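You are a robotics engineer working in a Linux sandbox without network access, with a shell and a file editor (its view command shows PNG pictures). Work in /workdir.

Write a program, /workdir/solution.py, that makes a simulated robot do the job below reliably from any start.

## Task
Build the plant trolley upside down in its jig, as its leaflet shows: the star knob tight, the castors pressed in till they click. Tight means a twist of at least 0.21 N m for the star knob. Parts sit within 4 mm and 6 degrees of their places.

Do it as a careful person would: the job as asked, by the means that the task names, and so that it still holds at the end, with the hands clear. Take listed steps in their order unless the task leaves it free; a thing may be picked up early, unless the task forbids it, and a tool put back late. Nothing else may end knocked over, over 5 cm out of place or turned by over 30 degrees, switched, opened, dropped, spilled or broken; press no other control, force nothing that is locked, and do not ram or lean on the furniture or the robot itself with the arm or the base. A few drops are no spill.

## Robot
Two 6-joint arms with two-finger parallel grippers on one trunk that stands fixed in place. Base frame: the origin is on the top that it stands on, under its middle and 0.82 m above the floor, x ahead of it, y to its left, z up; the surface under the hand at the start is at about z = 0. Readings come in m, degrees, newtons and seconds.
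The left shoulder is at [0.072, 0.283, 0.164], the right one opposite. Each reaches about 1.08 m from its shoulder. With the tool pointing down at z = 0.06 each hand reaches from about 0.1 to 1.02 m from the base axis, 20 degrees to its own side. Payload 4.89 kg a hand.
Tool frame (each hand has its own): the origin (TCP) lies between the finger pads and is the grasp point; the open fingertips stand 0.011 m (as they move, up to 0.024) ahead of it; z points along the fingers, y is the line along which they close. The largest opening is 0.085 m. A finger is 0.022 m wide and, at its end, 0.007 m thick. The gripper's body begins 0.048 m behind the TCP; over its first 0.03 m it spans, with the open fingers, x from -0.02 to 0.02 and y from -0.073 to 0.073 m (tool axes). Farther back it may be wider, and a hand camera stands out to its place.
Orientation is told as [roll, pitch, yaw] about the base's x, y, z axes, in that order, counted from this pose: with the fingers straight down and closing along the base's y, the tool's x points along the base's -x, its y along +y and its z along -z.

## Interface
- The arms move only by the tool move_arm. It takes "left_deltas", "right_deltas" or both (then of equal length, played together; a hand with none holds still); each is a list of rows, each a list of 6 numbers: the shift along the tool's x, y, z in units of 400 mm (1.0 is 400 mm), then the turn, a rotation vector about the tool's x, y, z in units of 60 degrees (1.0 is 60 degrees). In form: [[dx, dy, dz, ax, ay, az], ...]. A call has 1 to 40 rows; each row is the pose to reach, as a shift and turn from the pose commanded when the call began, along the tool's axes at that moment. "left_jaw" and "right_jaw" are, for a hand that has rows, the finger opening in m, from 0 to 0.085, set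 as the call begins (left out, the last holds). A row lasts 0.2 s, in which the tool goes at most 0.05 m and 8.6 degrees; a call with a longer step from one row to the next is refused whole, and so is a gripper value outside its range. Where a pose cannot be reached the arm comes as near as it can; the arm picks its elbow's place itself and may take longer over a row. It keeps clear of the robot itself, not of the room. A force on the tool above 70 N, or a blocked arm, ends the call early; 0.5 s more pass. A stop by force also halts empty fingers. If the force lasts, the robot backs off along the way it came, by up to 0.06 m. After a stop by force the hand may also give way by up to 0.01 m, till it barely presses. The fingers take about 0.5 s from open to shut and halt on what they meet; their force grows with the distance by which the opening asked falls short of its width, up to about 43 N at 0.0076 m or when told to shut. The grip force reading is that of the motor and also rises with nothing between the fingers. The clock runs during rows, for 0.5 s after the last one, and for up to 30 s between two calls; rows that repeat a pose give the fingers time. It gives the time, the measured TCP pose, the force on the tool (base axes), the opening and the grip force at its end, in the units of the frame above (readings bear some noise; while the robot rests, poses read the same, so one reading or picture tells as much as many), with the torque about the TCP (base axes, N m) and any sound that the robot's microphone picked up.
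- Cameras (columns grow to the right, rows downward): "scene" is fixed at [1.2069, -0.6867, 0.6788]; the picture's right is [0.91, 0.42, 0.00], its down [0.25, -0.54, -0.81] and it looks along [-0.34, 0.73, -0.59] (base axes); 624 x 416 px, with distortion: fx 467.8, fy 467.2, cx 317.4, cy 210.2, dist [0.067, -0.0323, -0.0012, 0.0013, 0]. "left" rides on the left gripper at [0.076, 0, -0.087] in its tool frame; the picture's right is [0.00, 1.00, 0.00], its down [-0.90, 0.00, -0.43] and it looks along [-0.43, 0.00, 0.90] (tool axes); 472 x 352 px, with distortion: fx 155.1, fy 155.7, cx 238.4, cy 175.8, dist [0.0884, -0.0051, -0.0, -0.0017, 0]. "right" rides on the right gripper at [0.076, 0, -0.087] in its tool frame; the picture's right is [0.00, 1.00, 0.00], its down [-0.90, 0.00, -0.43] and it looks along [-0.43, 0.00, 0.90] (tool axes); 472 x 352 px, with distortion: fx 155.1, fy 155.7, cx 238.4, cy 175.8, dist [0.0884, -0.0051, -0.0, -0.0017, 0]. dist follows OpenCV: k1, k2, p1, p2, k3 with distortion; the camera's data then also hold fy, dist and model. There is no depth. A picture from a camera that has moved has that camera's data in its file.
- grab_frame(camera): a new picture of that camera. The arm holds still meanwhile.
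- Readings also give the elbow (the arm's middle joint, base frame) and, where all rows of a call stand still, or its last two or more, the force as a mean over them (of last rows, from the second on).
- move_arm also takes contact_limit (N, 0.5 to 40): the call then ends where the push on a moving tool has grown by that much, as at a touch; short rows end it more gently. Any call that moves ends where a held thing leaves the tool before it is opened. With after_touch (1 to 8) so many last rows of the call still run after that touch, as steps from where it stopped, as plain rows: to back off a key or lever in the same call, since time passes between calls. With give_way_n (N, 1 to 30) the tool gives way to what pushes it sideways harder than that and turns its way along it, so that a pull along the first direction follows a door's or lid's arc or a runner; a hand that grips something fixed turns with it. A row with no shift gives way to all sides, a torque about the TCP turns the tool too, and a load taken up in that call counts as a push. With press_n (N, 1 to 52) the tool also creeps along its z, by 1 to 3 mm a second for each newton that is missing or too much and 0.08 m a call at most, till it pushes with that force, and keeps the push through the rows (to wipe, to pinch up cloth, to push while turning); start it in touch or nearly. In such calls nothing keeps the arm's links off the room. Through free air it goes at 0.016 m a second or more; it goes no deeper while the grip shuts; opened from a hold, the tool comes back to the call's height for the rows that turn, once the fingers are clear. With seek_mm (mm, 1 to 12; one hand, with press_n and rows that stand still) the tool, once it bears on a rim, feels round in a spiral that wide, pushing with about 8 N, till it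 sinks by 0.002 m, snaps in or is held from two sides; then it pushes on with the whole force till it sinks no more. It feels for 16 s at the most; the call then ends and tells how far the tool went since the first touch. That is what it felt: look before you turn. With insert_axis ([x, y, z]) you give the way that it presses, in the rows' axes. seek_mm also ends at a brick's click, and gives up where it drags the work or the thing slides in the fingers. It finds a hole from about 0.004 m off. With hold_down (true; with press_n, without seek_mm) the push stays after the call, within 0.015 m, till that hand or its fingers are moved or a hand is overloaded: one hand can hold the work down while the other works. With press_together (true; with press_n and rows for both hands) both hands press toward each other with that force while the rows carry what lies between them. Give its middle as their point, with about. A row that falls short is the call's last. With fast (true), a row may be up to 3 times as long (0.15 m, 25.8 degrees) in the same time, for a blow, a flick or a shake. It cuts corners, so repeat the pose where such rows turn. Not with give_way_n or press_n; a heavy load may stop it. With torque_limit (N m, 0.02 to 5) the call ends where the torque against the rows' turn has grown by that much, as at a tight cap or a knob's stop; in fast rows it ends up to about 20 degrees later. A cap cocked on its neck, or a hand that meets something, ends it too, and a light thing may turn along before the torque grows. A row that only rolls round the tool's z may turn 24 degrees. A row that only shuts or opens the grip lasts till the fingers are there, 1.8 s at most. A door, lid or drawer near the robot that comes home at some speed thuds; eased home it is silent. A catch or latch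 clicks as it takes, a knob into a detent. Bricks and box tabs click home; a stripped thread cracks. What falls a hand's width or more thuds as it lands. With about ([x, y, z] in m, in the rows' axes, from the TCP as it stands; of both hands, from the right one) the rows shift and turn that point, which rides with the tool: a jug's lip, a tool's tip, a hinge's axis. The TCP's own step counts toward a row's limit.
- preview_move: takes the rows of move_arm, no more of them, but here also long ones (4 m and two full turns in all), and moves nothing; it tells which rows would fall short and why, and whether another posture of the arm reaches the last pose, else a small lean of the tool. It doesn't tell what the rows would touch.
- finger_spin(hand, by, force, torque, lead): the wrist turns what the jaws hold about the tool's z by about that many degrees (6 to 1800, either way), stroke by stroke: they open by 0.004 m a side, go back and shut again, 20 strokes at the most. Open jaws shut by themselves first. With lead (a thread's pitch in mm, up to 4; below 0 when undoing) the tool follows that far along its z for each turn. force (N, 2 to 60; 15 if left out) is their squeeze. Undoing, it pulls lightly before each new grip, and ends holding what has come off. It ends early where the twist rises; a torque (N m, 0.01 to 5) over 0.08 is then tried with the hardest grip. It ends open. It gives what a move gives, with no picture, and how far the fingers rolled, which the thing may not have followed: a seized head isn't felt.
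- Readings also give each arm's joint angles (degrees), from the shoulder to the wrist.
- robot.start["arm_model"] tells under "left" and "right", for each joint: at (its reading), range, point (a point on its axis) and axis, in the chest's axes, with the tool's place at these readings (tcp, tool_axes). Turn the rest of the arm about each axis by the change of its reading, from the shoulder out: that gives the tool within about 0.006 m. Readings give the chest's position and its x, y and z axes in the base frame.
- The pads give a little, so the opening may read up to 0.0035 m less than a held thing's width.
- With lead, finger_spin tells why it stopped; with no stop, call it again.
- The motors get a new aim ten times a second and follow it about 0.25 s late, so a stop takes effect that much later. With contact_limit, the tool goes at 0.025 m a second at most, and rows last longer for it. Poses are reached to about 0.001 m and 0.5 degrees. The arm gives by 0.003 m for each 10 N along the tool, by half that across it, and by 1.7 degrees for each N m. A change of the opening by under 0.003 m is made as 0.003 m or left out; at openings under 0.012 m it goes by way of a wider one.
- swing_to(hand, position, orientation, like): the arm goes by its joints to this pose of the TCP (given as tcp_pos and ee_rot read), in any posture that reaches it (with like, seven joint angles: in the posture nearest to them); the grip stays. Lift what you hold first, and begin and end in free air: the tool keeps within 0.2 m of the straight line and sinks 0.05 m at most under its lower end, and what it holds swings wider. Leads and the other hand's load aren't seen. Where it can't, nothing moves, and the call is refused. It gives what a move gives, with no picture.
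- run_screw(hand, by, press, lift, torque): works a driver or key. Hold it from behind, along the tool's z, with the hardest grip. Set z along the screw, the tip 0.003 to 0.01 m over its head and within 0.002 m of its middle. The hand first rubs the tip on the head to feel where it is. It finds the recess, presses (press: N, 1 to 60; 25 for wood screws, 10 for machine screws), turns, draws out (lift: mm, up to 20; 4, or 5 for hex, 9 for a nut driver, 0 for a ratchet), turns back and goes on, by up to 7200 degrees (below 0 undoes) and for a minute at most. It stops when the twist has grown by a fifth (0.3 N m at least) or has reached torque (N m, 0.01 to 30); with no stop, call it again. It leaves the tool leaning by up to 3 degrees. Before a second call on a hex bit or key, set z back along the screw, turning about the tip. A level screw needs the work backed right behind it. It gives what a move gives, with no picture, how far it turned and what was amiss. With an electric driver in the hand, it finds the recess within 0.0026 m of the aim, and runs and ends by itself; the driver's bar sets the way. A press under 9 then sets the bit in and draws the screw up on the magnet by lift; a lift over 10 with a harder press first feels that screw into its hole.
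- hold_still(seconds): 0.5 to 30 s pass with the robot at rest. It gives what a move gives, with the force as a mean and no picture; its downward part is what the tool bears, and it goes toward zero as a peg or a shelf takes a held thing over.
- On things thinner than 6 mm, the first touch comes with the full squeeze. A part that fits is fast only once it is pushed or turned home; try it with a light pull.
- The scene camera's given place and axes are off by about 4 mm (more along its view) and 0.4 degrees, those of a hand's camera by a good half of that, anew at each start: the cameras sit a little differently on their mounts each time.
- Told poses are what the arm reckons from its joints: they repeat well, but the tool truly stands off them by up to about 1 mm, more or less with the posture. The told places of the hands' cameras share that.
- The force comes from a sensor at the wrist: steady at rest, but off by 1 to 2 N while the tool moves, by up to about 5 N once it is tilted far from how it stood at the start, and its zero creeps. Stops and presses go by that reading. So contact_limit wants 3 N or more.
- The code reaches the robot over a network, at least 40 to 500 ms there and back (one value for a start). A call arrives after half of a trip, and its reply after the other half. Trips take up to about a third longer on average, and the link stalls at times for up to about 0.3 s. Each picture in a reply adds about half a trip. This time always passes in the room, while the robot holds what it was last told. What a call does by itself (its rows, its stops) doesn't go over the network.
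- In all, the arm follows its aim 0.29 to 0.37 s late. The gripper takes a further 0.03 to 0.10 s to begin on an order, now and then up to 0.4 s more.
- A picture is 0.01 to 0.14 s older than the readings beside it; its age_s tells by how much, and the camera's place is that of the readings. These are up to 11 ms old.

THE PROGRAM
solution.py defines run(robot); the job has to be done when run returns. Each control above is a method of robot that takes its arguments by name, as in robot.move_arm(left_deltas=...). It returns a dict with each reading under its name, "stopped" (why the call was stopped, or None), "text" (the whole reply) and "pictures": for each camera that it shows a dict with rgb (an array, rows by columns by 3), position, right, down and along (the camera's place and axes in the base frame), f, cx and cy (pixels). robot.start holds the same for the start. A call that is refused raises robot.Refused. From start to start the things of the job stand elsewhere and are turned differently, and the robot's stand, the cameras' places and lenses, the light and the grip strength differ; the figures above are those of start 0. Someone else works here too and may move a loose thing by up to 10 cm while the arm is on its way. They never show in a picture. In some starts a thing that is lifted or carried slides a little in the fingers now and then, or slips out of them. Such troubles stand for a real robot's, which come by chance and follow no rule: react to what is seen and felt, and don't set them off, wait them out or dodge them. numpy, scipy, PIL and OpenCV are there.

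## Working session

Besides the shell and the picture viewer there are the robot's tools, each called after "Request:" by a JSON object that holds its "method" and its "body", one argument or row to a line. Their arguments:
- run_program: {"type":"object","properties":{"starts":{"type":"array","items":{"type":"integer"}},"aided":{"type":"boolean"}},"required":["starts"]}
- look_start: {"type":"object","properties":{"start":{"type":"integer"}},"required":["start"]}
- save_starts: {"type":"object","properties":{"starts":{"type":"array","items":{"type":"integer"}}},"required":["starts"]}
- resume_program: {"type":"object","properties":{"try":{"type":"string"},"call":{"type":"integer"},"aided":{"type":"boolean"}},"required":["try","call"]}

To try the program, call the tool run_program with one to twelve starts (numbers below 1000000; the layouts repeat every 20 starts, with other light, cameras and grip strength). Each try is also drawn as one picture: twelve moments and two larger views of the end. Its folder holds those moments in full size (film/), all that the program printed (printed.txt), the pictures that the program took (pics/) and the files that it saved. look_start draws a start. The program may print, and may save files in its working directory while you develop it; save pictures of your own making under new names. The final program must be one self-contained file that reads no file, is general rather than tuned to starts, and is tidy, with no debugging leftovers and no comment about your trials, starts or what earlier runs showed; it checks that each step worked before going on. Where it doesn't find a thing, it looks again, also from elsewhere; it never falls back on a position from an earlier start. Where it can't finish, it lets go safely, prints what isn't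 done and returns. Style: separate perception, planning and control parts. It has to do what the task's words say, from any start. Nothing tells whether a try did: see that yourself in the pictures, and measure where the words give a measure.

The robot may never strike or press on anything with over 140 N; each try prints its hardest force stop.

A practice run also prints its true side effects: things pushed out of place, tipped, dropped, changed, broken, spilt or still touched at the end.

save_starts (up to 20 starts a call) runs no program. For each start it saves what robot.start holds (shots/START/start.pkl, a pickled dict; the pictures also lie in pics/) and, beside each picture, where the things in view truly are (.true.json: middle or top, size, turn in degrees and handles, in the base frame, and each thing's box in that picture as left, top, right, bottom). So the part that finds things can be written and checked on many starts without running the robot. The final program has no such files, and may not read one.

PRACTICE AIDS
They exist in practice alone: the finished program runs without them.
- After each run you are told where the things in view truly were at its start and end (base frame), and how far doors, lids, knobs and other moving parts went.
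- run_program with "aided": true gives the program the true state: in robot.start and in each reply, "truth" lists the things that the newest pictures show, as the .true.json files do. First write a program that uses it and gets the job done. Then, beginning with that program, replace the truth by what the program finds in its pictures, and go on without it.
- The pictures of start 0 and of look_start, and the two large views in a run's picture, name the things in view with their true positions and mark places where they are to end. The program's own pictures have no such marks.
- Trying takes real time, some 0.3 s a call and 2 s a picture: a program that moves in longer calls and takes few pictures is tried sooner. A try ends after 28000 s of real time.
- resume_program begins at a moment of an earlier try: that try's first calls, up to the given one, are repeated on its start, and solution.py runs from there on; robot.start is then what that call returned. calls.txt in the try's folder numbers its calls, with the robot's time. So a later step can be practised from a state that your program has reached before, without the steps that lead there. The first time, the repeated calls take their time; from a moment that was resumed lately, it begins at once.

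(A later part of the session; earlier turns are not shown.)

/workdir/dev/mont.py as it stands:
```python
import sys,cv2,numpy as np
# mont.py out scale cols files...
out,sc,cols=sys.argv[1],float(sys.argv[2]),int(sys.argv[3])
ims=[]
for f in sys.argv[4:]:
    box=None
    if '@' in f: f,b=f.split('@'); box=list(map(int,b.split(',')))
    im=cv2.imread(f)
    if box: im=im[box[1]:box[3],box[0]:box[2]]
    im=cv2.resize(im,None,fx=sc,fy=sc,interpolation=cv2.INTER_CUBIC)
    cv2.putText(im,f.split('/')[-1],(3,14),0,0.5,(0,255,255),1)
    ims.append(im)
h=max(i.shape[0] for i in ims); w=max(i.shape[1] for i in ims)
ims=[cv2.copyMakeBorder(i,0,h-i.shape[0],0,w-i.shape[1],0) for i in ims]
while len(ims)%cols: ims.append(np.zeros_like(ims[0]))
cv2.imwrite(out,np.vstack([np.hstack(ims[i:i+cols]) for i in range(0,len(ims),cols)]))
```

Request:
{"method": "run_program", "body": {
  "starts": [2024,2025,2026,2027,2028,2029,2030,2051,2032,2033,2034,2035]
}}

```text
start 2024: the program ran to its end; ended at 982 s after 406 calls; force stops 0; side effects: none; picture: runs/045_start2024/film.png
truly, at the start (base frame, m): cross beam middle [0.855, -0.125, 0.024], turned 180.0 degrees; wide washer middle [0.95, 0.2, 0.026], turned 90.0 degrees; end guard middle [0.926, -0.295, 0.021], turned 180.0 degrees; castor socket middle [0.955, 0.305, 0.027], turned 90.0 degrees; end guard middle [0.93, -0.204, 0.021], turned 90.0 degrees; castor socket middle [0.955, 0.365, 0.027], turned 90.0 degrees; end guard middle [0.82, -0.299, 0.021], turned -90.0 degrees; castor socket middle [0.955, 0.425, 0.027], turned 90.0 degrees; end guard middle [0.816, -0.207, 0.021], turned 180.0 degrees; castor socket middle [0.955, 0.485, 0.027], turned 90.0 degrees; star knob middle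 [0.76, 0.2, 0.023], turned 90.0 degrees; twin castor middle [0.755, 0.354, 0.049], turned 90.0 degrees; twin castor middle [0.755, 0.469, 0.049], turned 90.0 degrees; twin castor middle [0.84, 0.354, 0.049], turned 90.0 degrees; twin castor middle [0.84, 0.469, 0.049], turned 90.0 degrees; trolley leaflet middle [0.591, 0.123, 0.133], turned 91.0 degrees
truly, at the end (base frame, m): cross beam middle [0.854, 0.089, 0.024], turned 180.0 degrees; wide washer middle [0.854, 0.089, 0.037], turned 85.0 degrees; end guard middle [0.854, -0.031, 0.03], turned -90.0 degrees; castor socket middle [0.97, 0.089, 0.032], turned 73.0 degrees; end guard middle [0.734, 0.089, 0.03], turned -179.0 degrees; castor socket middle [0.854, -0.027, 0.032], turned 72.0 degrees; end guard middle [0.854, 0.208, 0.03], turned 90.0 degrees; castor socket middle [0.854, 0.205, 0.032], turned 75.0 degrees; end guard middle [0.973, 0.089, 0.03], turned 1.0 degrees; castor socket middle [0.738, 0.089, 0.032], turned 64.0 degrees; star knob middle [0.854, 0.089, 0.049], turned 65.0 degrees; twin castor middle [0.854, -0.014, 0.059], turned 91.0 degrees; twin castor middle [0.957, 0.089, 0.059], turned -179.0 degrees; twin castor middle [0.725, 0.089, 0.059], turned -180.0 degrees; twin castor middle [0.855, 0.218, 0.059], turned 90.0 degrees; shelf pin middle [0.667, -0.415, 0.005], turned 31.0 degrees
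truly, parts that move: island left top drawer slides from 0 (shut) to 351 (open) mm: 0 at the start, 0 to 0 on the way, 0 at the end; island right top drawer slides from 0 (shut) to 351 (open) mm: 0 at the start, 0 to 0 on the way, 0 at the end
The trolley is built.

start 2025: the program ran to its end; ended at 931 s after 413 calls; force stops 0; side effects: none; picture: runs/045_start2025/film.png
truly, at the start (base frame, m): cross beam middle [0.855, -0.125, 0.024], turned -180.0 degrees; wide washer middle [0.95, 0.2, 0.026], turned 90.0 degrees; end guard middle [0.926, -0.295, 0.021], turned 180.0 degrees; castor socket middle [0.955, 0.305, 0.027], turned 90.0 degrees; end guard middle [0.93, -0.203, 0.021], turned 90.0 degrees; castor socket middle [0.955, 0.365, 0.027], turned 90.0 degrees; end guard middle [0.82, -0.299, 0.021], turned -90.0 degrees; castor socket middle [0.955, 0.425, 0.027], turned 90.0 degrees; end guard middle [0.816, -0.207, 0.021], turned 180.0 degrees; castor socket middle [0.955, 0.485, 0.027], turned 90.0 degrees; star knob middle [0.76, 0.2, 0.023], turned 90.0 degrees; twin castor middle [0.755, 0.354, 0.049], turned 90.0 degrees; twin castor middle [0.755, 0.469, 0.049], turned 90.0 degrees; twin castor middle [0.84, 0.354, 0.049], turned 90.0 degrees; twin castor middle [0.84, 0.469, 0.049], turned 90.0 degrees; glue bottle middle [0.5, -0.465, 0.088], turned -100.0 degrees
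truly, at the end (base frame, m): cross beam middle [0.854, 0.09, 0.024], turned -180.0 degrees; wide washer middle [0.854, 0.09, 0.037], turned 76.0 degrees; end guard middle [0.854, -0.03, 0.03], turned -90.0 degrees; castor socket middle [0.855, -0.027, 0.032], turned -29.0 degrees; end guard middle [0.735, 0.09, 0.03], turned 179.0 degrees; end guard middle [0.854, 0.209, 0.03], turned 90.0 degrees; castor socket middle [0.97, 0.09, 0.032], turned 75.0 degrees; end guard middle [0.974, 0.089, 0.03], turned 0.0 degrees; castor socket middle [0.739, 0.09, 0.032], turned 54.0 degrees; star knob middle [0.855, 0.089, 0.049], turned 64.0 degrees; twin castor middle [0.725, 0.09, 0.059], turned -180.0 degrees; twin castor middle [0.957, 0.09, 0.059], turned -180.0 degrees; twin castor middle [0.854, -0.013, 0.059], turned 91.0 degrees; twin castor middle [0.854, 0.219, 0.059], turned 91.0 degrees; shelf pin middle [0.667, -0.415, 0.005], turned 31.0 degrees; shelf pin middle [0.68, -0.432, 0.005], turned -68.0 degrees
truly, parts that move: island left top drawer slides from 0 (shut) to 351 (open) mm: 0 at the start, 0 to 0 on the way, 0 at the end; island right top drawer slides from 0 (shut) to 351 (open) mm: 0 at the start, 0 to 0 on the way, 0 at the end
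Trying again: the end guard has left its seat.
The trolley is built.

start 2026: the program ran to its end; ended at 888 s after 376 calls; force stops 0; side effects: none; picture: runs/045_start2026/film.png
truly, at the start (base frame, m): cross beam middle [0.855, -0.125, 0.024], turned -180.0 degrees; wide washer middle [0.95, 0.2, 0.026], turned 90.0 degrees; end guard middle [0.926, -0.295, 0.021], turned 180.0 degrees; castor socket middle [0.955, 0.305, 0.027], turned 90.0 degrees; end guard middle [0.93, -0.203, 0.021], turned 90.0 degrees; castor socket middle [0.955, 0.365, 0.027], turned 90.0 degrees; end guard middle [0.82, -0.299, 0.021], turned -90.0 degrees; castor socket middle [0.955, 0.425, 0.027], turned 90.0 degrees; end guard middle [0.816, -0.207, 0.021], turned 180.0 degrees; castor socket middle [0.955, 0.485, 0.027], turned 90.0 degrees; star knob middle [0.76, 0.2, 0.023], turned 90.0 degrees; twin castor middle [0.755, 0.354, 0.049], turned 90.0 degrees; twin castor middle [0.755, 0.469, 0.049], turned 90.0 degrees; twin castor middle [0.84, 0.354, 0.049], turned 90.0 degrees; twin castor middle [0.84, 0.469, 0.049], turned 90.0 degrees; wooden dowel middle [0.416, 0.385, 0.007], turned -91.0 degrees
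truly, at the end (base frame, m): cross beam middle [0.856, 0.089, 0.024], turned 180.0 degrees; wide washer middle [0.856, 0.089, 0.038], turned 66.0 degrees; end guard middle [0.856, -0.03, 0.03], turned -90.0 degrees; castor socket middle [0.972, 0.089, 0.032], turned 73.0 degrees; end guard middle [0.736, 0.09, 0.03], turned 180.0 degrees; castor socket middle [0.856, -0.027, 0.032], turned 73.0 degrees; end guard middle [0.856, 0.209, 0.03], turned 90.0 degrees; end guard middle [0.976, 0.089, 0.03], turned 0.0 degrees; castor socket middle [0.74, 0.089, 0.032], turned 54.0 degrees; star knob middle [0.856, 0.09, 0.049], turned 88.0 degrees; twin castor middle [0.856, -0.013, 0.059], turned 90.0 degrees; twin castor middle [0.959, 0.089, 0.059], turned -179.0 degrees; twin castor middle [0.727, 0.089, 0.059], turned -179.0 degrees; twin castor middle [0.856, 0.219, 0.059], turned 91.0 degrees; shelf pin middle [0.667, -0.415, 0.005], turned 31.0 degrees; shelf pin middle [0.68, -0.432, 0.005], turned -68.0 degrees
truly, parts that move: island left top drawer slides from 0 (shut) to 351 (open) mm: 0 at the start, 0 to 0 on the way, 0 at the end; island right top drawer slides from 0 (shut) to 351 (open) mm: 0 at the start, 0 to 0 on the way, 0 at the end
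The trolley is built.

start 2027: the program ran to its end; ended at 854 s after 380 calls; force stops 0; side effects: none; picture: runs/045_start2027/film.png
truly, at the start (base frame, m): cross beam middle [0.855, -0.125, 0.024], turned 180.0 degrees; wide washer middle [0.95, 0.2, 0.026], turned 90.0 degrees; end guard middle [0.926, -0.295, 0.021], turned 180.0 degrees; castor socket middle [0.955, 0.305, 0.027], turned 90.0 degrees; end guard middle [0.93, -0.204, 0.021], turned 90.0 degrees; castor socket middle [0.955, 0.365, 0.027], turned 90.0 degrees; end guard middle [0.82, -0.299, 0.021], turned -90.0 degrees; castor socket middle [0.955, 0.425, 0.027], turned 90.0 degrees; end guard middle [0.816, -0.207, 0.021], turned 180.0 degrees; castor socket middle [0.955, 0.485, 0.027], turned 90.0 degrees; star knob middle [0.76, 0.2, 0.023], turned 90.0 degrees; twin castor middle [0.755, 0.354, 0.049], turned 90.0 degrees; twin castor middle [0.755, 0.469, 0.049], turned 90.0 degrees; twin castor middle [0.84, 0.354, 0.049], turned 90.0 degrees; twin castor middle [0.84, 0.469, 0.049], turned 90.0 degrees; wooden dowel middle [0.416, 0.385, 0.007], turned -91.0 degrees
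truly, at the end (base frame, m): cross beam middle [0.854, 0.09, 0.024], turned 180.0 degrees; wide washer middle [0.855, 0.09, 0.038], turned 68.0 degrees; end guard middle [0.854, -0.031, 0.03], turned -91.0 degrees; castor socket middle [0.97, 0.089, 0.032], turned 87.0 degrees; end guard middle [0.734, 0.09, 0.03], turned -180.0 degrees; castor socket middle [0.854, -0.027, 0.032], turned 71.0 degrees; end guard middle [0.855, 0.209, 0.03], turned 90.0 degrees; castor socket middle [0.855, 0.205, 0.032], turned 73.0 degrees; end guard middle [0.974, 0.089, 0.03], turned 0.0 degrees; castor socket middle [0.738, 0.09, 0.032], turned 64.0 degrees; star knob middle [0.854, 0.089, 0.049], turned 87.0 degrees; twin castor middle [0.854, -0.014, 0.059], turned 90.0 degrees; twin castor middle [0.855, 0.218, 0.059], turned 90.0 degrees; twin castor middle [0.725, 0.09, 0.059], turned -180.0 degrees; twin castor middle [0.957, 0.089, 0.059], turned -180.0 degrees; shelf pin middle [0.667, -0.415, 0.005], turned 31.0 degrees
truly, parts that move: island left top drawer slides from 0 (shut) to 351 (open) mm: 0 at the start, 0 to 0 on the way, 0 at the end; island right top drawer slides from 0 (shut) to 351 (open) mm: 0 at the start, 0 to 0 on the way, 0 at the end
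Trying again: the castor slid in the fingers.
The trolley is built.

start 2028: the program ran to its end; ended at 859 s after 379 calls; force stops 0; side effects: none; picture: runs/045_start2028/film.png
truly, at the start (base frame, m): cross beam middle [0.855, -0.125, 0.024], turned 180.0 degrees; wide washer middle [0.95, 0.2, 0.026], turned 90.0 degrees; end guard middle [0.926, -0.295, 0.021], turned 180.0 degrees; castor socket middle [0.955, 0.305, 0.027], turned 90.0 degrees; end guard middle [0.93, -0.204, 0.021], turned 90.0 degrees; castor socket middle [0.955, 0.365, 0.027], turned 90.0 degrees; end guard middle [0.82, -0.299, 0.021], turned -90.0 degrees; castor socket middle [0.955, 0.425, 0.027], turned 90.0 degrees; end guard middle [0.816, -0.207, 0.021], turned 180.0 degrees; castor socket middle [0.955, 0.485, 0.027], turned 90.0 degrees; star knob middle [0.76, 0.2, 0.023], turned 90.0 degrees; twin castor middle [0.755, 0.354, 0.049], turned 90.0 degrees; twin castor middle [0.755, 0.469, 0.049], turned 90.0 degrees; twin castor middle [0.84, 0.354, 0.049], turned 90.0 degrees; twin castor middle [0.84, 0.469, 0.049], turned 90.0 degrees; trolley leaflet middle [0.579, 0.045, 0.133], turned 90.0 degrees
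truly, at the end (base frame, m): cross beam middle [0.856, 0.089, 0.024], turned -180.0 degrees; wide washer middle [0.855, 0.089, 0.037], turned 68.0 degrees; end guard middle [0.856, -0.031, 0.03], turned -90.0 degrees; castor socket middle [0.856, -0.027, 0.032], turned 77.0 degrees; end guard middle [0.736, 0.088, 0.03], turned -180.0 degrees; castor socket middle [0.856, 0.205, 0.032], turned 72.0 degrees; end guard middle [0.856, 0.209, 0.03], turned 89.0 degrees; castor socket middle [0.972, 0.089, 0.032], turned 75.0 degrees; end guard middle [0.976, 0.09, 0.03], turned 0.0 degrees; castor socket middle [0.74, 0.088, 0.032], turned 54.0 degrees; star knob middle [0.856, 0.089, 0.049], turned 23.0 degrees; twin castor middle [0.856, -0.014, 0.059], turned 90.0 degrees; twin castor middle [0.958, 0.089, 0.059], turned -179.0 degrees; twin castor middle [0.726, 0.088, 0.059], turned -179.0 degrees; twin castor middle [0.856, 0.218, 0.059], turned 90.0 degrees; shelf pin middle [0.667, -0.415, 0.005], turned 31.0 degrees
truly, parts that move: island left top drawer slides from 0 (shut) to 351 (open) mm: 0 at the start, 0 to 0 on the way, 0 at the end; island right top drawer slides from 0 (shut) to 351 (open) mm: 0 at the start, 0 to 0 on the way, 0 at the end
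The trolley is built.

start 2029: the program ran to its end; ended at 789 s after 374 calls; force stops 0; side effects: none; picture: runs/045_start2029/film.png
truly, at the start (base frame, m): cross beam middle [0.855, -0.125, 0.024], turned 180.0 degrees; wide washer middle [0.95, 0.2, 0.026], turned 90.0 degrees; end guard middle [0.926, -0.295, 0.021], turned 180.0 degrees; castor socket middle [0.955, 0.305, 0.027], turned 90.0 degrees; end guard middle [0.93, -0.204, 0.021], turned 90.0 degrees; castor socket middle [0.955, 0.365, 0.027], turned 90.0 degrees; end guard middle [0.82, -0.299, 0.021], turned -90.0 degrees; castor socket middle [0.955, 0.425, 0.027], turned 90.0 degrees; end guard middle [0.816, -0.207, 0.021], turned 180.0 degrees; castor socket middle [0.955, 0.485, 0.027], turned 90.0 degrees; star knob middle [0.76, 0.2, 0.023], turned 90.0 degrees; twin castor middle [0.755, 0.354, 0.049], turned 90.0 degrees; twin castor middle [0.755, 0.469, 0.049], turned 90.0 degrees; twin castor middle [0.84, 0.354, 0.049], turned 90.0 degrees; twin castor middle [0.84, 0.469, 0.049], turned 90.0 degrees; trolley leaflet middle [0.577, 0.112, 0.133], turned 88.0 degrees
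truly, at the end (base frame, m): cross beam middle [0.855, 0.09, 0.024], turned -179.0 degrees; wide washer middle [0.855, 0.09, 0.037], turned 76.0 degrees; end guard middle [0.856, -0.03, 0.03], turned -90.0 degrees; castor socket middle [0.972, 0.092, 0.032], turned 73.0 degrees; end guard middle [0.735, 0.088, 0.03], turned -179.0 degrees; castor socket middle [0.856, -0.026, 0.032], turned 72.0 degrees; end guard middle [0.855, 0.209, 0.03], turned 90.0 degrees; castor socket middle [0.855, 0.206, 0.032], turned 74.0 degrees; end guard middle [0.975, 0.092, 0.03], turned 1.0 degrees; castor socket middle [0.74, 0.088, 0.032], turned 59.0 degrees; star knob middle [0.855, 0.09, 0.049], turned 63.0 degrees; twin castor middle [0.856, -0.013, 0.059], turned 89.0 degrees; twin castor middle [0.958, 0.092, 0.059], turned -179.0 degrees; twin castor middle [0.726, 0.088, 0.059], turned -179.0 degrees; twin castor middle [0.855, 0.219, 0.059], turned 90.0 degrees; shelf pin middle [0.667, -0.415, 0.005], turned 31.0 degrees
truly, parts that move: island left top drawer slides from 0 (shut) to 351 (open) mm: 0 at the start, 0 to 0 on the way, 0 at the end; island right top drawer slides from 0 (shut) to 351 (open) mm: 0 at the start, 0 to 0 on the way, 0 at the end
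The trolley is built.

start 2030: the program ran to its end; ended at 973 s after 412 calls; force stops 0; side effects: none; picture: runs/045_start2030/film.png
truly, at the start (base frame, m): cross beam middle [0.855, -0.125, 0.024], turned -180.0 degrees; wide washer middle [0.95, 0.2, 0.026], turned 90.0 degrees; end guard middle [0.926, -0.295, 0.021], turned 180.0 degrees; castor socket middle [0.955, 0.305, 0.027], turned 90.0 degrees; end guard middle [0.93, -0.203, 0.021], turned 90.0 degrees; castor socket middle [0.955, 0.365, 0.027], turned 90.0 degrees; end guard middle [0.82, -0.299, 0.021], turned -90.0 degrees; castor socket middle [0.955, 0.425, 0.027], turned 90.0 degrees; end guard middle [0.816, -0.207, 0.021], turned 180.0 degrees; castor socket middle [0.955, 0.485, 0.027], turned 90.0 degrees; star knob middle [0.76, 0.2, 0.023], turned 90.0 degrees; twin castor middle [0.755, 0.354, 0.049], turned 90.0 degrees; twin castor middle [0.755, 0.469, 0.049], turned 90.0 degrees; twin castor middle [0.84, 0.354, 0.049], turned 90.0 degrees; twin castor middle [0.84, 0.469, 0.049], turned 90.0 degrees; trolley leaflet middle [0.574, 0.075, 0.133], turned 90.0 degrees
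truly, at the end (base frame, m): cross beam middle [0.854, 0.089, 0.024], turned 180.0 degrees; wide washer middle [0.854, 0.089, 0.037], turned 68.0 degrees; end guard middle [0.854, -0.031, 0.03], turned -90.0 degrees; castor socket middle [0.97, 0.089, 0.032], turned 74.0 degrees; end guard middle [0.734, 0.09, 0.03], turned -180.0 degrees; castor socket middle [0.854, -0.027, 0.032], turned 70.0 degrees; end guard middle [0.854, 0.209, 0.03], turned 90.0 degrees; castor socket middle [0.855, 0.205, 0.032], turned 72.0 degrees; end guard middle [0.974, 0.089, 0.03], turned 0.0 degrees; castor socket middle [0.738, 0.09, 0.032], turned 58.0 degrees; star knob middle [0.854, 0.089, 0.049], turned 66.0 degrees; twin castor middle [0.854, -0.014, 0.059], turned 90.0 degrees; twin castor middle [0.957, 0.089, 0.059], turned -179.0 degrees; twin castor middle [0.725, 0.089, 0.059], turned -179.0 degrees; twin castor middle [0.854, 0.218, 0.059], turned 90.0 degrees; shelf pin middle [0.667, -0.415, 0.005], turned 31.0 degrees
truly, parts that move: island left top drawer slides from 0 (shut) to 351 (open) mm: 0 at the start, 0 to 0 on the way, 0 at the end; island right top drawer slides from 0 (shut) to 351 (open) mm: 0 at the start, 0 to 0 on the way, 0 at the end
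Trying again: the cross beam slipped out.
The trolley is built.

start 2051: the program ran to its end; ended at 1144 s after 488 calls; force stops 0; side effects: none; picture: runs/045_start2051/film.png
truly, at the start (base frame, m): cross beam middle [0.855, -0.125, 0.024], turned 180.0 degrees; wide washer middle [0.95, 0.2, 0.026], turned 90.0 degrees; end guard middle [0.926, -0.295, 0.021], turned 180.0 degrees; castor socket middle [0.955, 0.305, 0.027], turned 90.0 degrees; end guard middle [0.93, -0.204, 0.021], turned 90.0 degrees; castor socket middle [0.955, 0.365, 0.027], turned 90.0 degrees; end guard middle [0.82, -0.299, 0.021], turned -90.0 degrees; castor socket middle [0.955, 0.425, 0.027], turned 90.0 degrees; end guard middle [0.816, -0.207, 0.021], turned 180.0 degrees; castor socket middle [0.955, 0.485, 0.027], turned 90.0 degrees; star knob middle [0.76, 0.2, 0.023], turned 90.0 degrees; twin castor middle [0.755, 0.354, 0.049], turned 90.0 degrees; twin castor middle [0.755, 0.469, 0.049], turned 90.0 degrees; twin castor middle [0.84, 0.354, 0.049], turned 90.0 degrees; twin castor middle [0.84, 0.469, 0.049], turned 90.0 degrees; battery pack middle [0.396, 0.485, 0.027], turned -178.0 degrees
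truly, at the end (base frame, m): cross beam middle [0.854, 0.09, 0.024], turned -180.0 degrees; wide washer middle [0.854, 0.09, 0.037], turned 73.0 degrees; end guard middle [0.854, -0.03, 0.03], turned -90.0 degrees; castor socket middle [0.97, 0.09, 0.032], turned -55.0 degrees; end guard middle [0.735, 0.09, 0.03], turned -180.0 degrees; castor socket middle [0.855, -0.027, 0.032], turned 74.0 degrees; end guard middle [0.854, 0.209, 0.03], turned 90.0 degrees; castor socket middle [0.854, 0.206, 0.032], turned 74.0 degrees; end guard middle [0.974, 0.09, 0.03], turned 0.0 degrees; castor socket middle [0.738, 0.09, 0.032], turned 74.0 degrees; star knob middle [0.854, 0.09, 0.049], turned 66.0 degrees; twin castor middle [0.854, -0.013, 0.059], turned 91.0 degrees; twin castor middle [0.957, 0.09, 0.059], turned -180.0 degrees; twin castor middle [0.725, 0.089, 0.059], turned -179.0 degrees; twin castor middle [0.854, 0.219, 0.059], turned 91.0 degrees; shelf pin middle [0.667, -0.415, 0.005], turned 31.0 degrees
truly, parts that move: island left top drawer slides from 0 (shut) to 351 (open) mm: 0 at the start, 0 to 0 on the way, 0 at the end; island right top drawer slides from 0 (shut) to 351 (open) mm: 0 at the start, 0 to 0 on the way, 0 at the end
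Trying again: the cross beam slipped out.
Trying again: the socket slipped out.
Trying again: the socket slipped out.
Trying again: the castor did not go in.
The trolley is built.

start 2032: the program ran to its end; ended at 861 s after 381 calls; force stops 0; side effects: none; picture: runs/045_start2032/film.png
truly, at the start (base frame, m): cross beam middle [0.855, -0.125, 0.024], turned -180.0 degrees; wide washer middle [0.95, 0.2, 0.026], turned 90.0 degrees; end guard middle [0.926, -0.295, 0.021], turned 180.0 degrees; castor socket middle [0.955, 0.305, 0.027], turned 90.0 degrees; end guard middle [0.93, -0.203, 0.021], turned 90.0 degrees; castor socket middle [0.955, 0.365, 0.027], turned 90.0 degrees; end guard middle [0.82, -0.299, 0.021], turned -90.0 degrees; castor socket middle [0.955, 0.425, 0.027], turned 90.0 degrees; end guard middle [0.816, -0.207, 0.021], turned 180.0 degrees; castor socket middle [0.955, 0.485, 0.027], turned 90.0 degrees; star knob middle [0.76, 0.2, 0.023], turned 90.0 degrees; twin castor middle [0.755, 0.354, 0.049], turned 90.0 degrees; twin castor middle [0.755, 0.469, 0.049], turned 90.0 degrees; twin castor middle [0.84, 0.354, 0.049], turned 90.0 degrees; twin castor middle [0.84, 0.469, 0.049], turned 90.0 degrees; glue bottle middle [0.5, -0.465, 0.088], turned -100.0 degrees
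truly, at the end (base frame, m): cross beam middle [0.856, 0.089, 0.024], turned 180.0 degrees; wide washer middle [0.855, 0.089, 0.037], turned 72.0 degrees; end guard middle [0.856, -0.03, 0.03], turned -90.0 degrees; castor socket middle [0.972, 0.089, 0.032], turned 75.0 degrees; end guard middle [0.736, 0.09, 0.03], turned 180.0 degrees; castor socket middle [0.856, -0.026, 0.032], turned 74.0 degrees; end guard middle [0.856, 0.21, 0.03], turned 90.0 degrees; castor socket middle [0.856, 0.206, 0.032], turned 71.0 degrees; end guard middle [0.976, 0.089, 0.03], turned -1.0 degrees; castor socket middle [0.74, 0.09, 0.032], turned 55.0 degrees; star knob middle [0.856, 0.09, 0.049], turned 68.0 degrees; twin castor middle [0.856, -0.013, 0.059], turned 91.0 degrees; twin castor middle [0.958, 0.089, 0.059], turned 180.0 degrees; twin castor middle [0.726, 0.09, 0.059], turned -179.0 degrees; twin castor middle [0.856, 0.219, 0.059], turned 90.0 degrees; shelf pin middle [0.667, -0.415, 0.005], turned 31.0 degrees
truly, parts that move: island left top drawer slides from 0 (shut) to 351 (open) mm: 0 at the start, 0 to 0 on the way, 0 at the end; island right top drawer slides from 0 (shut) to 351 (open) mm: 0 at the start, 0 to 0 on the way, 0 at the end
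The trolley is built.

start 2033: the program ran to its end; ended at 1153 s after 513 calls; force stops 0; side effects: none; picture: runs/045_start2033/film.png
truly, at the start (base frame, m): cross beam middle [0.855, -0.125, 0.024], turned 180.0 degrees; wide washer middle [0.95, 0.2, 0.026], turned 90.0 degrees; end guard middle [0.926, -0.295, 0.021], turned 180.0 degrees; castor socket middle [0.955, 0.305, 0.027], turned 90.0 degrees; end guard middle [0.93, -0.204, 0.021], turned 90.0 degrees; castor socket middle [0.955, 0.365, 0.027], turned 90.0 degrees; end guard middle [0.82, -0.299, 0.021], turned -90.0 degrees; castor socket middle [0.955, 0.425, 0.027], turned 90.0 degrees; end guard middle [0.816, -0.207, 0.021], turned 180.0 degrees; castor socket middle [0.955, 0.485, 0.027], turned 90.0 degrees; star knob middle [0.76, 0.2, 0.023], turned 90.0 degrees; twin castor middle [0.755, 0.354, 0.049], turned 90.0 degrees; twin castor middle [0.755, 0.469, 0.049], turned 90.0 degrees; twin castor middle [0.84, 0.354, 0.049], turned 90.0 degrees; twin castor middle [0.84, 0.469, 0.049], turned 90.0 degrees; glue bottle middle [0.5, -0.465, 0.088], turned -100.0 degrees
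truly, at the end (base frame, m): cross beam middle [0.855, 0.089, 0.024], turned -180.0 degrees; wide washer middle [0.855, 0.089, 0.037], turned 76.0 degrees; end guard middle [0.855, -0.03, 0.03], turned -90.0 degrees; castor socket middle [0.971, 0.09, 0.032], turned 72.0 degrees; end guard middle [0.736, 0.088, 0.03], turned -180.0 degrees; castor socket middle [0.855, -0.026, 0.032], turned 73.0 degrees; end guard middle [0.855, 0.209, 0.03], turned 90.0 degrees; end guard middle [0.976, 0.09, 0.03], turned 0.0 degrees; castor socket middle [0.739, 0.088, 0.032], turned 54.0 degrees; star knob middle [0.855, 0.089, 0.049], turned 64.0 degrees; twin castor middle [0.755, 0.354, 0.049], turned 90.0 degrees; twin castor middle [0.855, 0.218, 0.059], turned 91.0 degrees; twin castor middle [0.704, 0.088, 0.044], turned 177.0 degrees; twin castor middle [0.958, 0.09, 0.059], turned -179.0 degrees; shelf pin middle [0.667, -0.415, 0.005], turned 31.0 degrees; shelf pin middle [0.679, -0.432, 0.005], turned -68.0 degrees
truly, parts that move: island left top drawer slides from 0 (shut) to 351 (open) mm: 0 at the start, 0 to 0 on the way, 0 at the end; island right top drawer slides from 0 (shut) to 351 (open) mm: 0 at the start, 0 to 0 on the way, 0 at the end
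Trying again: the socket slipped out.
Trying again: the castor did not go in.
Trying again: the left hand fell short.
Trying again: the left hand fell short.
Trying again: the left hand fell short.
Trying again: the left hand fell short.
Trying again: the left hand fell short.
Trying again: the left hand fell short.
Trying again: the left hand fell short.
Trying again: the left hand fell short.
Trying again: the left hand fell short.
Trying again: the left hand fell short.
Trying again: the left hand fell short.
Trying again: the left hand fell short.
Trying again: the left hand fell short.
Trying again: the left hand fell short.
Trying again: the left hand fell short.
Trying again: the left hand fell short.
Trying again: the left hand fell short.
Trying again: the left hand fell short.
Trying again: the left hand fell short.
Trying again: the left hand fell short.
Trying again: the left hand fell short.
Trying again: the left hand fell short.
Trying again: the left hand fell short.
Giving up: the castor could not be fitted.
Not done: 2 x castor.

start 2034: the program ran to its end; ended at 993 s after 437 calls; force stops 0; side effects: none; picture: runs/045_start2034/film.png
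truly, at the start (base frame, m): cross beam middle [0.855, -0.125, 0.024], turned -180.0 degrees; wide washer middle [0.95, 0.2, 0.026], turned 90.0 degrees; end guard middle [0.926, -0.295, 0.021], turned 180.0 degrees; castor socket middle [0.955, 0.305, 0.027], turned 90.0 degrees; end guard middle [0.93, -0.203, 0.021], turned 90.0 degrees; castor socket middle [0.955, 0.365, 0.027], turned 90.0 degrees; end guard middle [0.82, -0.299, 0.021], turned -90.0 degrees; castor socket middle [0.955, 0.425, 0.027], turned 90.0 degrees; end guard middle [0.816, -0.207, 0.021], turned 180.0 degrees; castor socket middle [0.955, 0.485, 0.027], turned 90.0 degrees; star knob middle [0.76, 0.2, 0.023], turned 90.0 degrees; twin castor middle [0.755, 0.354, 0.049], turned 90.0 degrees; twin castor middle [0.755, 0.469, 0.049], turned 90.0 degrees; twin castor middle [0.84, 0.354, 0.049], turned 90.0 degrees; twin castor middle [0.84, 0.469, 0.049], turned 90.0 degrees; battery pack middle [0.395, 0.486, 0.027], turned -178.0 degrees
truly, at the end (base frame, m): cross beam middle [0.855, 0.089, 0.024], turned 180.0 degrees; wide washer middle [0.856, 0.089, 0.037], turned 81.0 degrees; end guard middle [0.856, -0.031, 0.03], turned -90.0 degrees; castor socket middle [0.856, -0.027, 0.032], turned 74.0 degrees; end guard middle [0.736, 0.089, 0.03], turned -180.0 degrees; castor socket middle [0.972, 0.089, 0.032], turned 74.0 degrees; end guard middle [0.856, 0.209, 0.03], turned 90.0 degrees; castor socket middle [0.856, 0.205, 0.032], turned 72.0 degrees; end guard middle [0.976, 0.089, 0.03], turned 1.0 degrees; castor socket middle [0.74, 0.089, 0.032], turned 55.0 degrees; star knob middle [0.856, 0.089, 0.049], turned 75.0 degrees; twin castor middle [0.865, -0.017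, 0.059], turned 45.0 degrees; twin castor middle [0.958, 0.089, 0.059], turned -180.0 degrees; twin castor middle [0.726, 0.089, 0.059], turned -180.0 degrees; twin castor middle [0.856, 0.219, 0.059], turned 90.0 degrees; shelf pin middle [0.667, -0.415, 0.005], turned 31.0 degrees
truly, parts that move: island left top drawer slides from 0 (shut) to 351 (open) mm: 0 at the start, 0 to 0 on the way, 0 at the end; island right top drawer slides from 0 (shut) to 351 (open) mm: 0 at the start, 0 to 0 on the way, 0 at the end
Trying again: the washer slipped out.
Trying again: the end guard slid in the fingers.
Trying again: the socket has left its seat.
The trolley is built.

start 2035: the program ran to its end; ended at 880 s after 404 calls; force stops 0; side effects: none; picture: runs/045_start2035/film.png
truly, at the start (base frame, m): cross beam middle [0.855, -0.125, 0.024], turned 180.0 degrees; wide washer middle [0.95, 0.2, 0.026], turned 90.0 degrees; end guard middle [0.926, -0.295, 0.021], turned 180.0 degrees; castor socket middle [0.955, 0.305, 0.027], turned 90.0 degrees; end guard middle [0.93, -0.204, 0.021], turned 90.0 degrees; castor socket middle [0.955, 0.365, 0.027], turned 90.0 degrees; end guard middle [0.82, -0.299, 0.021], turned -90.0 degrees; castor socket middle [0.955, 0.425, 0.027], turned 90.0 degrees; end guard middle [0.816, -0.207, 0.021], turned 180.0 degrees; castor socket middle [0.955, 0.485, 0.027], turned 90.0 degrees; star knob middle [0.76, 0.2, 0.023], turned 90.0 degrees; twin castor middle [0.755, 0.354, 0.049], turned 90.0 degrees; twin castor middle [0.755, 0.469, 0.049], turned 90.0 degrees; twin castor middle [0.84, 0.354, 0.049], turned 90.0 degrees; twin castor middle [0.84, 0.469, 0.049], turned 90.0 degrees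; glue bottle middle [0.5, -0.465, 0.088], turned -100.0 degrees
truly, at the end (base frame, m): cross beam middle [0.855, 0.089, 0.024], turned -180.0 degrees; wide washer middle [0.855, 0.089, 0.037], turned 75.0 degrees; end guard middle [0.855, -0.031, 0.03], turned -90.0 degrees; castor socket middle [0.856, -0.027, 0.032], turned 72.0 degrees; end guard middle [0.736, 0.089, 0.03], turned -179.0 degrees; castor socket middle [0.856, 0.205, 0.032], turned 72.0 degrees; end guard middle [0.856, 0.209, 0.03], turned 90.0 degrees; castor socket middle [0.971, 0.089, 0.032], turned 75.0 degrees; end guard middle [0.975, 0.089, 0.03], turned 0.0 degrees; castor socket middle [0.739, 0.088, 0.032], turned 59.0 degrees; star knob middle [0.856, 0.089, 0.049], turned 64.0 degrees; twin castor middle [0.855, -0.014, 0.059], turned 90.0 degrees; twin castor middle [0.958, 0.089, 0.059], turned -179.0 degrees; twin castor middle [0.726, 0.089, 0.059], turned -179.0 degrees; twin castor middle [0.855, 0.218, 0.059], turned 91.0 degrees; shelf pin middle [0.667, -0.415, 0.005], turned 31.0 degrees
truly, parts that move: island left top drawer slides from 0 (shut) to 351 (open) mm: 0 at the start, 0 to 0 on the way, 0 at the end; island right top drawer slides from 0 (shut) to 351 (open) mm: 0 at the start, 0 to 0 on the way, 0 at the end
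The trolley is built.
```

```bash
cd /workdir; md5sum solution.py dev/final_v3.py; s=2033; paste <(grep grab runs/045_start$s/calls.txt | awk '{print $1}') <(ls runs/045_start$s/pics | grep png | grep -v ^000 | sed 's/.png//g; s/_left/L/g; s/_right/R/g') | awk '{printf "%s=%s ",$1,$2}' | cut -c560-1400; echo; awk '$1>=375{printf "%s:%s:%s ", $1,$2,substr($4,1,1)} END{print ""}' runs/045_start$s/calls.txt
```

```text
c6be0512f290acbd953033c3fbadccea  solution.py
c6be0512f290acbd953033c3fbadccea  dev/final_v3.py
322L 291=327L 294=330L 302=338L 304=341L 309=346L 314=351L 328=366L 333=371L 336=374L 352=391L 357=396L 361=400L 372=412L 378=418L 384=424L 390=430L 396=437L 402=443L 408=449L 414=455L 420=461L 426=467L 432=474L 438=480L 444=486L 450=492L 456=498L 462=504L 468=510L 474=517L 480=523L 486=529L 492=535L 498=541L 504=547L 

375:951.7:m 376:952.9:m 377:954.3:m 378:954.6:g 379:958.0:m 380:959.2:m 381:960.5:m 382:961.6:m 383:963.0:m 384:963.2:g 385:966.5:m 386:967.7:m 387:969.0:m 388:970.1:m 389:971.5:m 390:971.8:g 391:974.9:m 392:976.1:m 393:977.4:m 394:978.5:m 395:979.9:m 396:980.2:g 397:983.6:m 398:984.7:m 399:986.0:m 400:987.1:m 401:988.5:m 402:988.7:g 403:992.0:m 404:993.1:m 405:994.4:m 406:995.5:m 407:996.9:m 408:997.1:g 409:1000.4:m 410:1001.5:m 411:1002.8:m 412:1004.0:m 413:1005.3:m 414:1005.5:g 415:1008.8:m 416:1009.9:m 417:1011.2:m 418:1012.4:m 419:1013.8:m 420:1014.0:g 421:1017.3:m 422:1018.4:m 423:1019.7:m 424:1020.8:m 425:1022.2:m 426:1022.5:g 427:1025.9:m 428:1027.0:m 429:1028.3:m 430:1029.5:m 431:1030.8:m 432:1031.1:g 433:1034.7:m 434:1035.8:m 435:1037.3:m 436:1038.5:m 437:1040.0:m 438:1040.2:g 439:1043.8:m 440:1044.9:m 441:1046.2:m 442:1047.3:m 443:1049.0:m 444:1049.2:g 445:1052.6:m 446:1053.8:m 447:1055.1:m 448:1056.2:m 449:1057.6:m 450:1057.8:g 451:1061.1:m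 452:1062.3:m 453:1063.6:m 454:1064.7:m 455:1065.8:m 456:1066.1:g 457:1069.6:m 458:1070.7:m 459:1072.1:m 460:1073.2:m 461:1074.5:m 462:1074.8:g 463:1078.0:m 464:1079.1:m 465:1080.5:m 466:1081.6:m 467:1082.8:m 468:1083.0:g 469:1086.3:m 470:1087.4:m 471:1088.7:m 472:1089.8:m 473:1091.0:m 474:1091.2:g 475:1094.5:m 476:1095.6:m 477:1097.0:m 478:1098.1:m 479:1099.6:m 480:1099.8:g 481:1103.1:m 482:1104.3:m 483:1105.6:m 484:1106.7:m 485:1108.1:m 486:1108.3:g 487:1111.4:m 488:1112.5:m 489:1113.8:m 490:1115.0:m 491:1116.3:m 492:1116.5:g 493:1119.7:m 494:1120.8:m 495:1122.1:m 496:1123.3:m 497:1124.6:m 498:1125.0:g 499:1128.2:m 500:1129.4:m 501:1130.8:m 502:1131.9:m 503:1133.2:m 504:1133.5:g 505:1136.7:m 506:1137.9:m 507:1139.2:m 508:1140.3:m 509:1143.3:m 510:1144.9:m 511:1146.4:m 512:1151.3:m 513:1152.8:m 
```

View /workdir/runs/045_start2033/film.png

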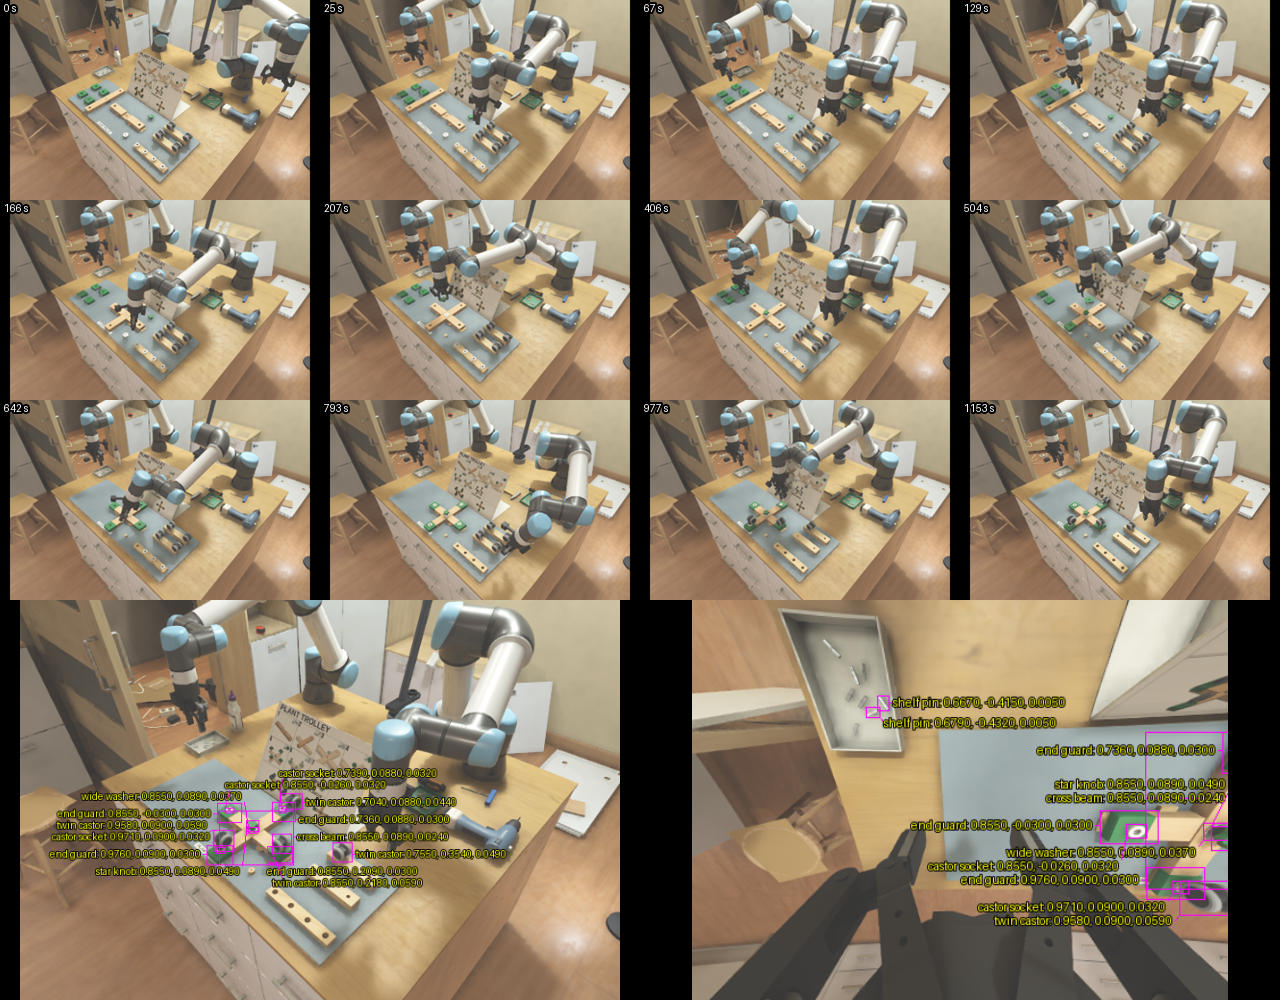

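```bash
cd /workdir; sed -n 352,378p runs/045_start2033/calls.txt | tr '\n' ';'; a=runs/045_start2033/pics; python3 dev/mont.py /tmp/m.png 1.3 2 $a/396_left.png $a/400_left.png $a/412_left.png $a/418_left.png
cat > solution.py <<'E'
def run(robot):
    r=robot.start
    print(r.get('stopped'), r['left_tcp_pos'], r['left_ee_rot'], r['left_width'], r['left_ft_force'], r['left_torque'], r['left_joint angles'], r['left_elbow'], [l for l in r['text'].splitlines() if not l.startswith(('right','left','chest','time'))])
    for t in robot.grab_frame(camera='left').get('truth', []):
        if 'twin' in t['name'] or 'leaflet' in t['name']: print(t['name'], t['centre'], t['yaw'], t.get('tilt'))
E
```

```text
352 880.4 s grab_frame;353 882.1 s move_arm;354 885.8 s move_arm;355 887.6 s move_arm;356 889.1 s move_arm;357 889.4 s grab_frame;358 891.1 s move_arm;359 896.0 s move_arm;360 900.4 s move_arm;361 900.6 s grab_frame;362 903.6 s move_arm;363 904.8 s move_arm;364 906.1 s move_arm;365 920.7 s move_arm;366 922.3 s move_arm;367 928.1 s move_arm;368 929.6 s move_arm;369 943.0 s move_arm;370 944.4 s move_arm;371 945.7 s move_arm;372 945.9 s grab_frame;373 949.2 s move_arm;374 950.4 s move_arm;375 951.7 s move_arm;376 952.9 s move_arm;377 954.3 s move_arm;378 954.6 s grab_frame;
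```

View /tmp/m.png

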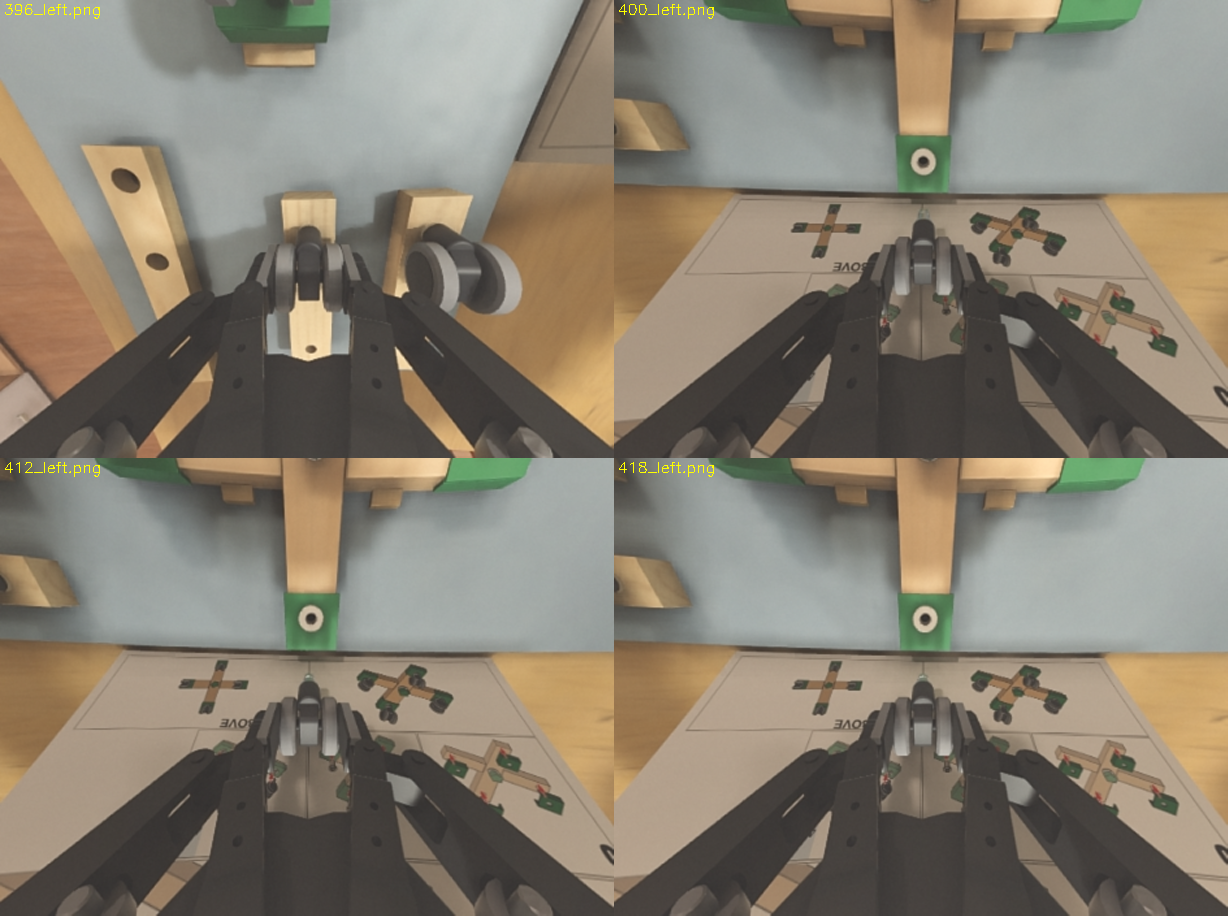

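Request:
{"method": "resume_program", "body": {
  "try": "045_start2033",
  "call": 374,
  "aided": true
}}

```text
start 2033: the program ran to its end; ended at 951 s after 1 calls; force stops 0; side effects: tr castor2 is still touched; picture: runs/046_start2033/film.png
truly, at the start (base frame, m): cross beam middle [0.855, -0.125, 0.024], turned 180.0 degrees; wide washer middle [0.95, 0.2, 0.026], turned 90.0 degrees; end guard middle [0.926, -0.295, 0.021], turned 180.0 degrees; castor socket middle [0.955, 0.305, 0.027], turned 90.0 degrees; end guard middle [0.93, -0.204, 0.021], turned 90.0 degrees; castor socket middle [0.955, 0.365, 0.027], turned 90.0 degrees; end guard middle [0.82, -0.299, 0.021], turned -90.0 degrees; castor socket middle [0.955, 0.425, 0.027], turned 90.0 degrees; end guard middle [0.816, -0.207, 0.021], turned 180.0 degrees; castor socket middle [0.955, 0.485, 0.027], turned 90.0 degrees; star knob middle [0.76, 0.2, 0.023], turned 90.0 degrees; twin castor middle [0.755, 0.354, 0.049], turned 90.0 degrees; twin castor middle [0.755, 0.469, 0.049], turned 90.0 degrees; twin castor middle [0.84, 0.354, 0.049], turned 90.0 degrees; twin castor middle [0.84, 0.469, 0.049], turned 90.0 degrees; glue bottle middle [0.5, -0.465, 0.088], turned -100.0 degrees
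truly, at the end (base frame, m): cross beam middle [0.854, 0.089, 0.024], turned -180.0 degrees; wide washer middle [0.854, 0.089, 0.037], turned 76.0 degrees; end guard middle [0.854, -0.03, 0.03], turned -90.0 degrees; castor socket middle [0.97, 0.09, 0.032], turned 72.0 degrees; end guard middle [0.734, 0.088, 0.03], turned -179.0 degrees; castor socket middle [0.854, -0.026, 0.032], turned 73.0 degrees; end guard middle [0.854, 0.209, 0.03], turned 90.0 degrees; castor socket middle [0.855, 0.205, 0.032], turned 75.0 degrees; end guard middle [0.975, 0.09, 0.03], turned 0.0 degrees; castor socket middle [0.739, 0.089, 0.032], turned 55.0 degrees; star knob middle [0.854, 0.089, 0.049], turned 64.0 degrees; twin castor middle [0.755, 0.354, 0.049], turned 90.0 degrees; twin castor middle [0.854, 0.218, 0.059], turned 91.0 degrees; twin castor middle [0.72, 0.089, 0.078], turned -179.0 degrees; twin castor middle [0.957, 0.09, 0.059], turned -179.0 degrees; trolley leaflet middle [0.595, 0.09, 0.133], turned 90.0 degrees
truly, parts that move: island left top drawer slides from 0 (shut) to 351 (open) mm: 0 at the start, 0 to 0 on the way, 0 at the end; island right top drawer slides from 0 (shut) to 351 (open) mm: 0 at the start, 0 to 0 on the way, 0 at the end
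None [0.73, 0.0895, 0.1175] [0.3, -0.1, -179.7] 0.0382 [-7.4, 0.8, 24.3] [0.08, 0.3, 0.0] [15.8, 38.9, 0.0, 71.3, 110.2, 89.7, -163.9] [0.3149, 0.3411, 0.495] []
twin castor [0.755, 0.354, 0.049] 90.0 2
twin castor [0.854, 0.218, 0.059] 91.0 0
twin castor [0.72, 0.089, 0.078] -179.0 2
twin castor [0.957, 0.09, 0.059] -179.0 0
trolley leaflet [0.595, 0.09, 0.133] 90.0 0
```

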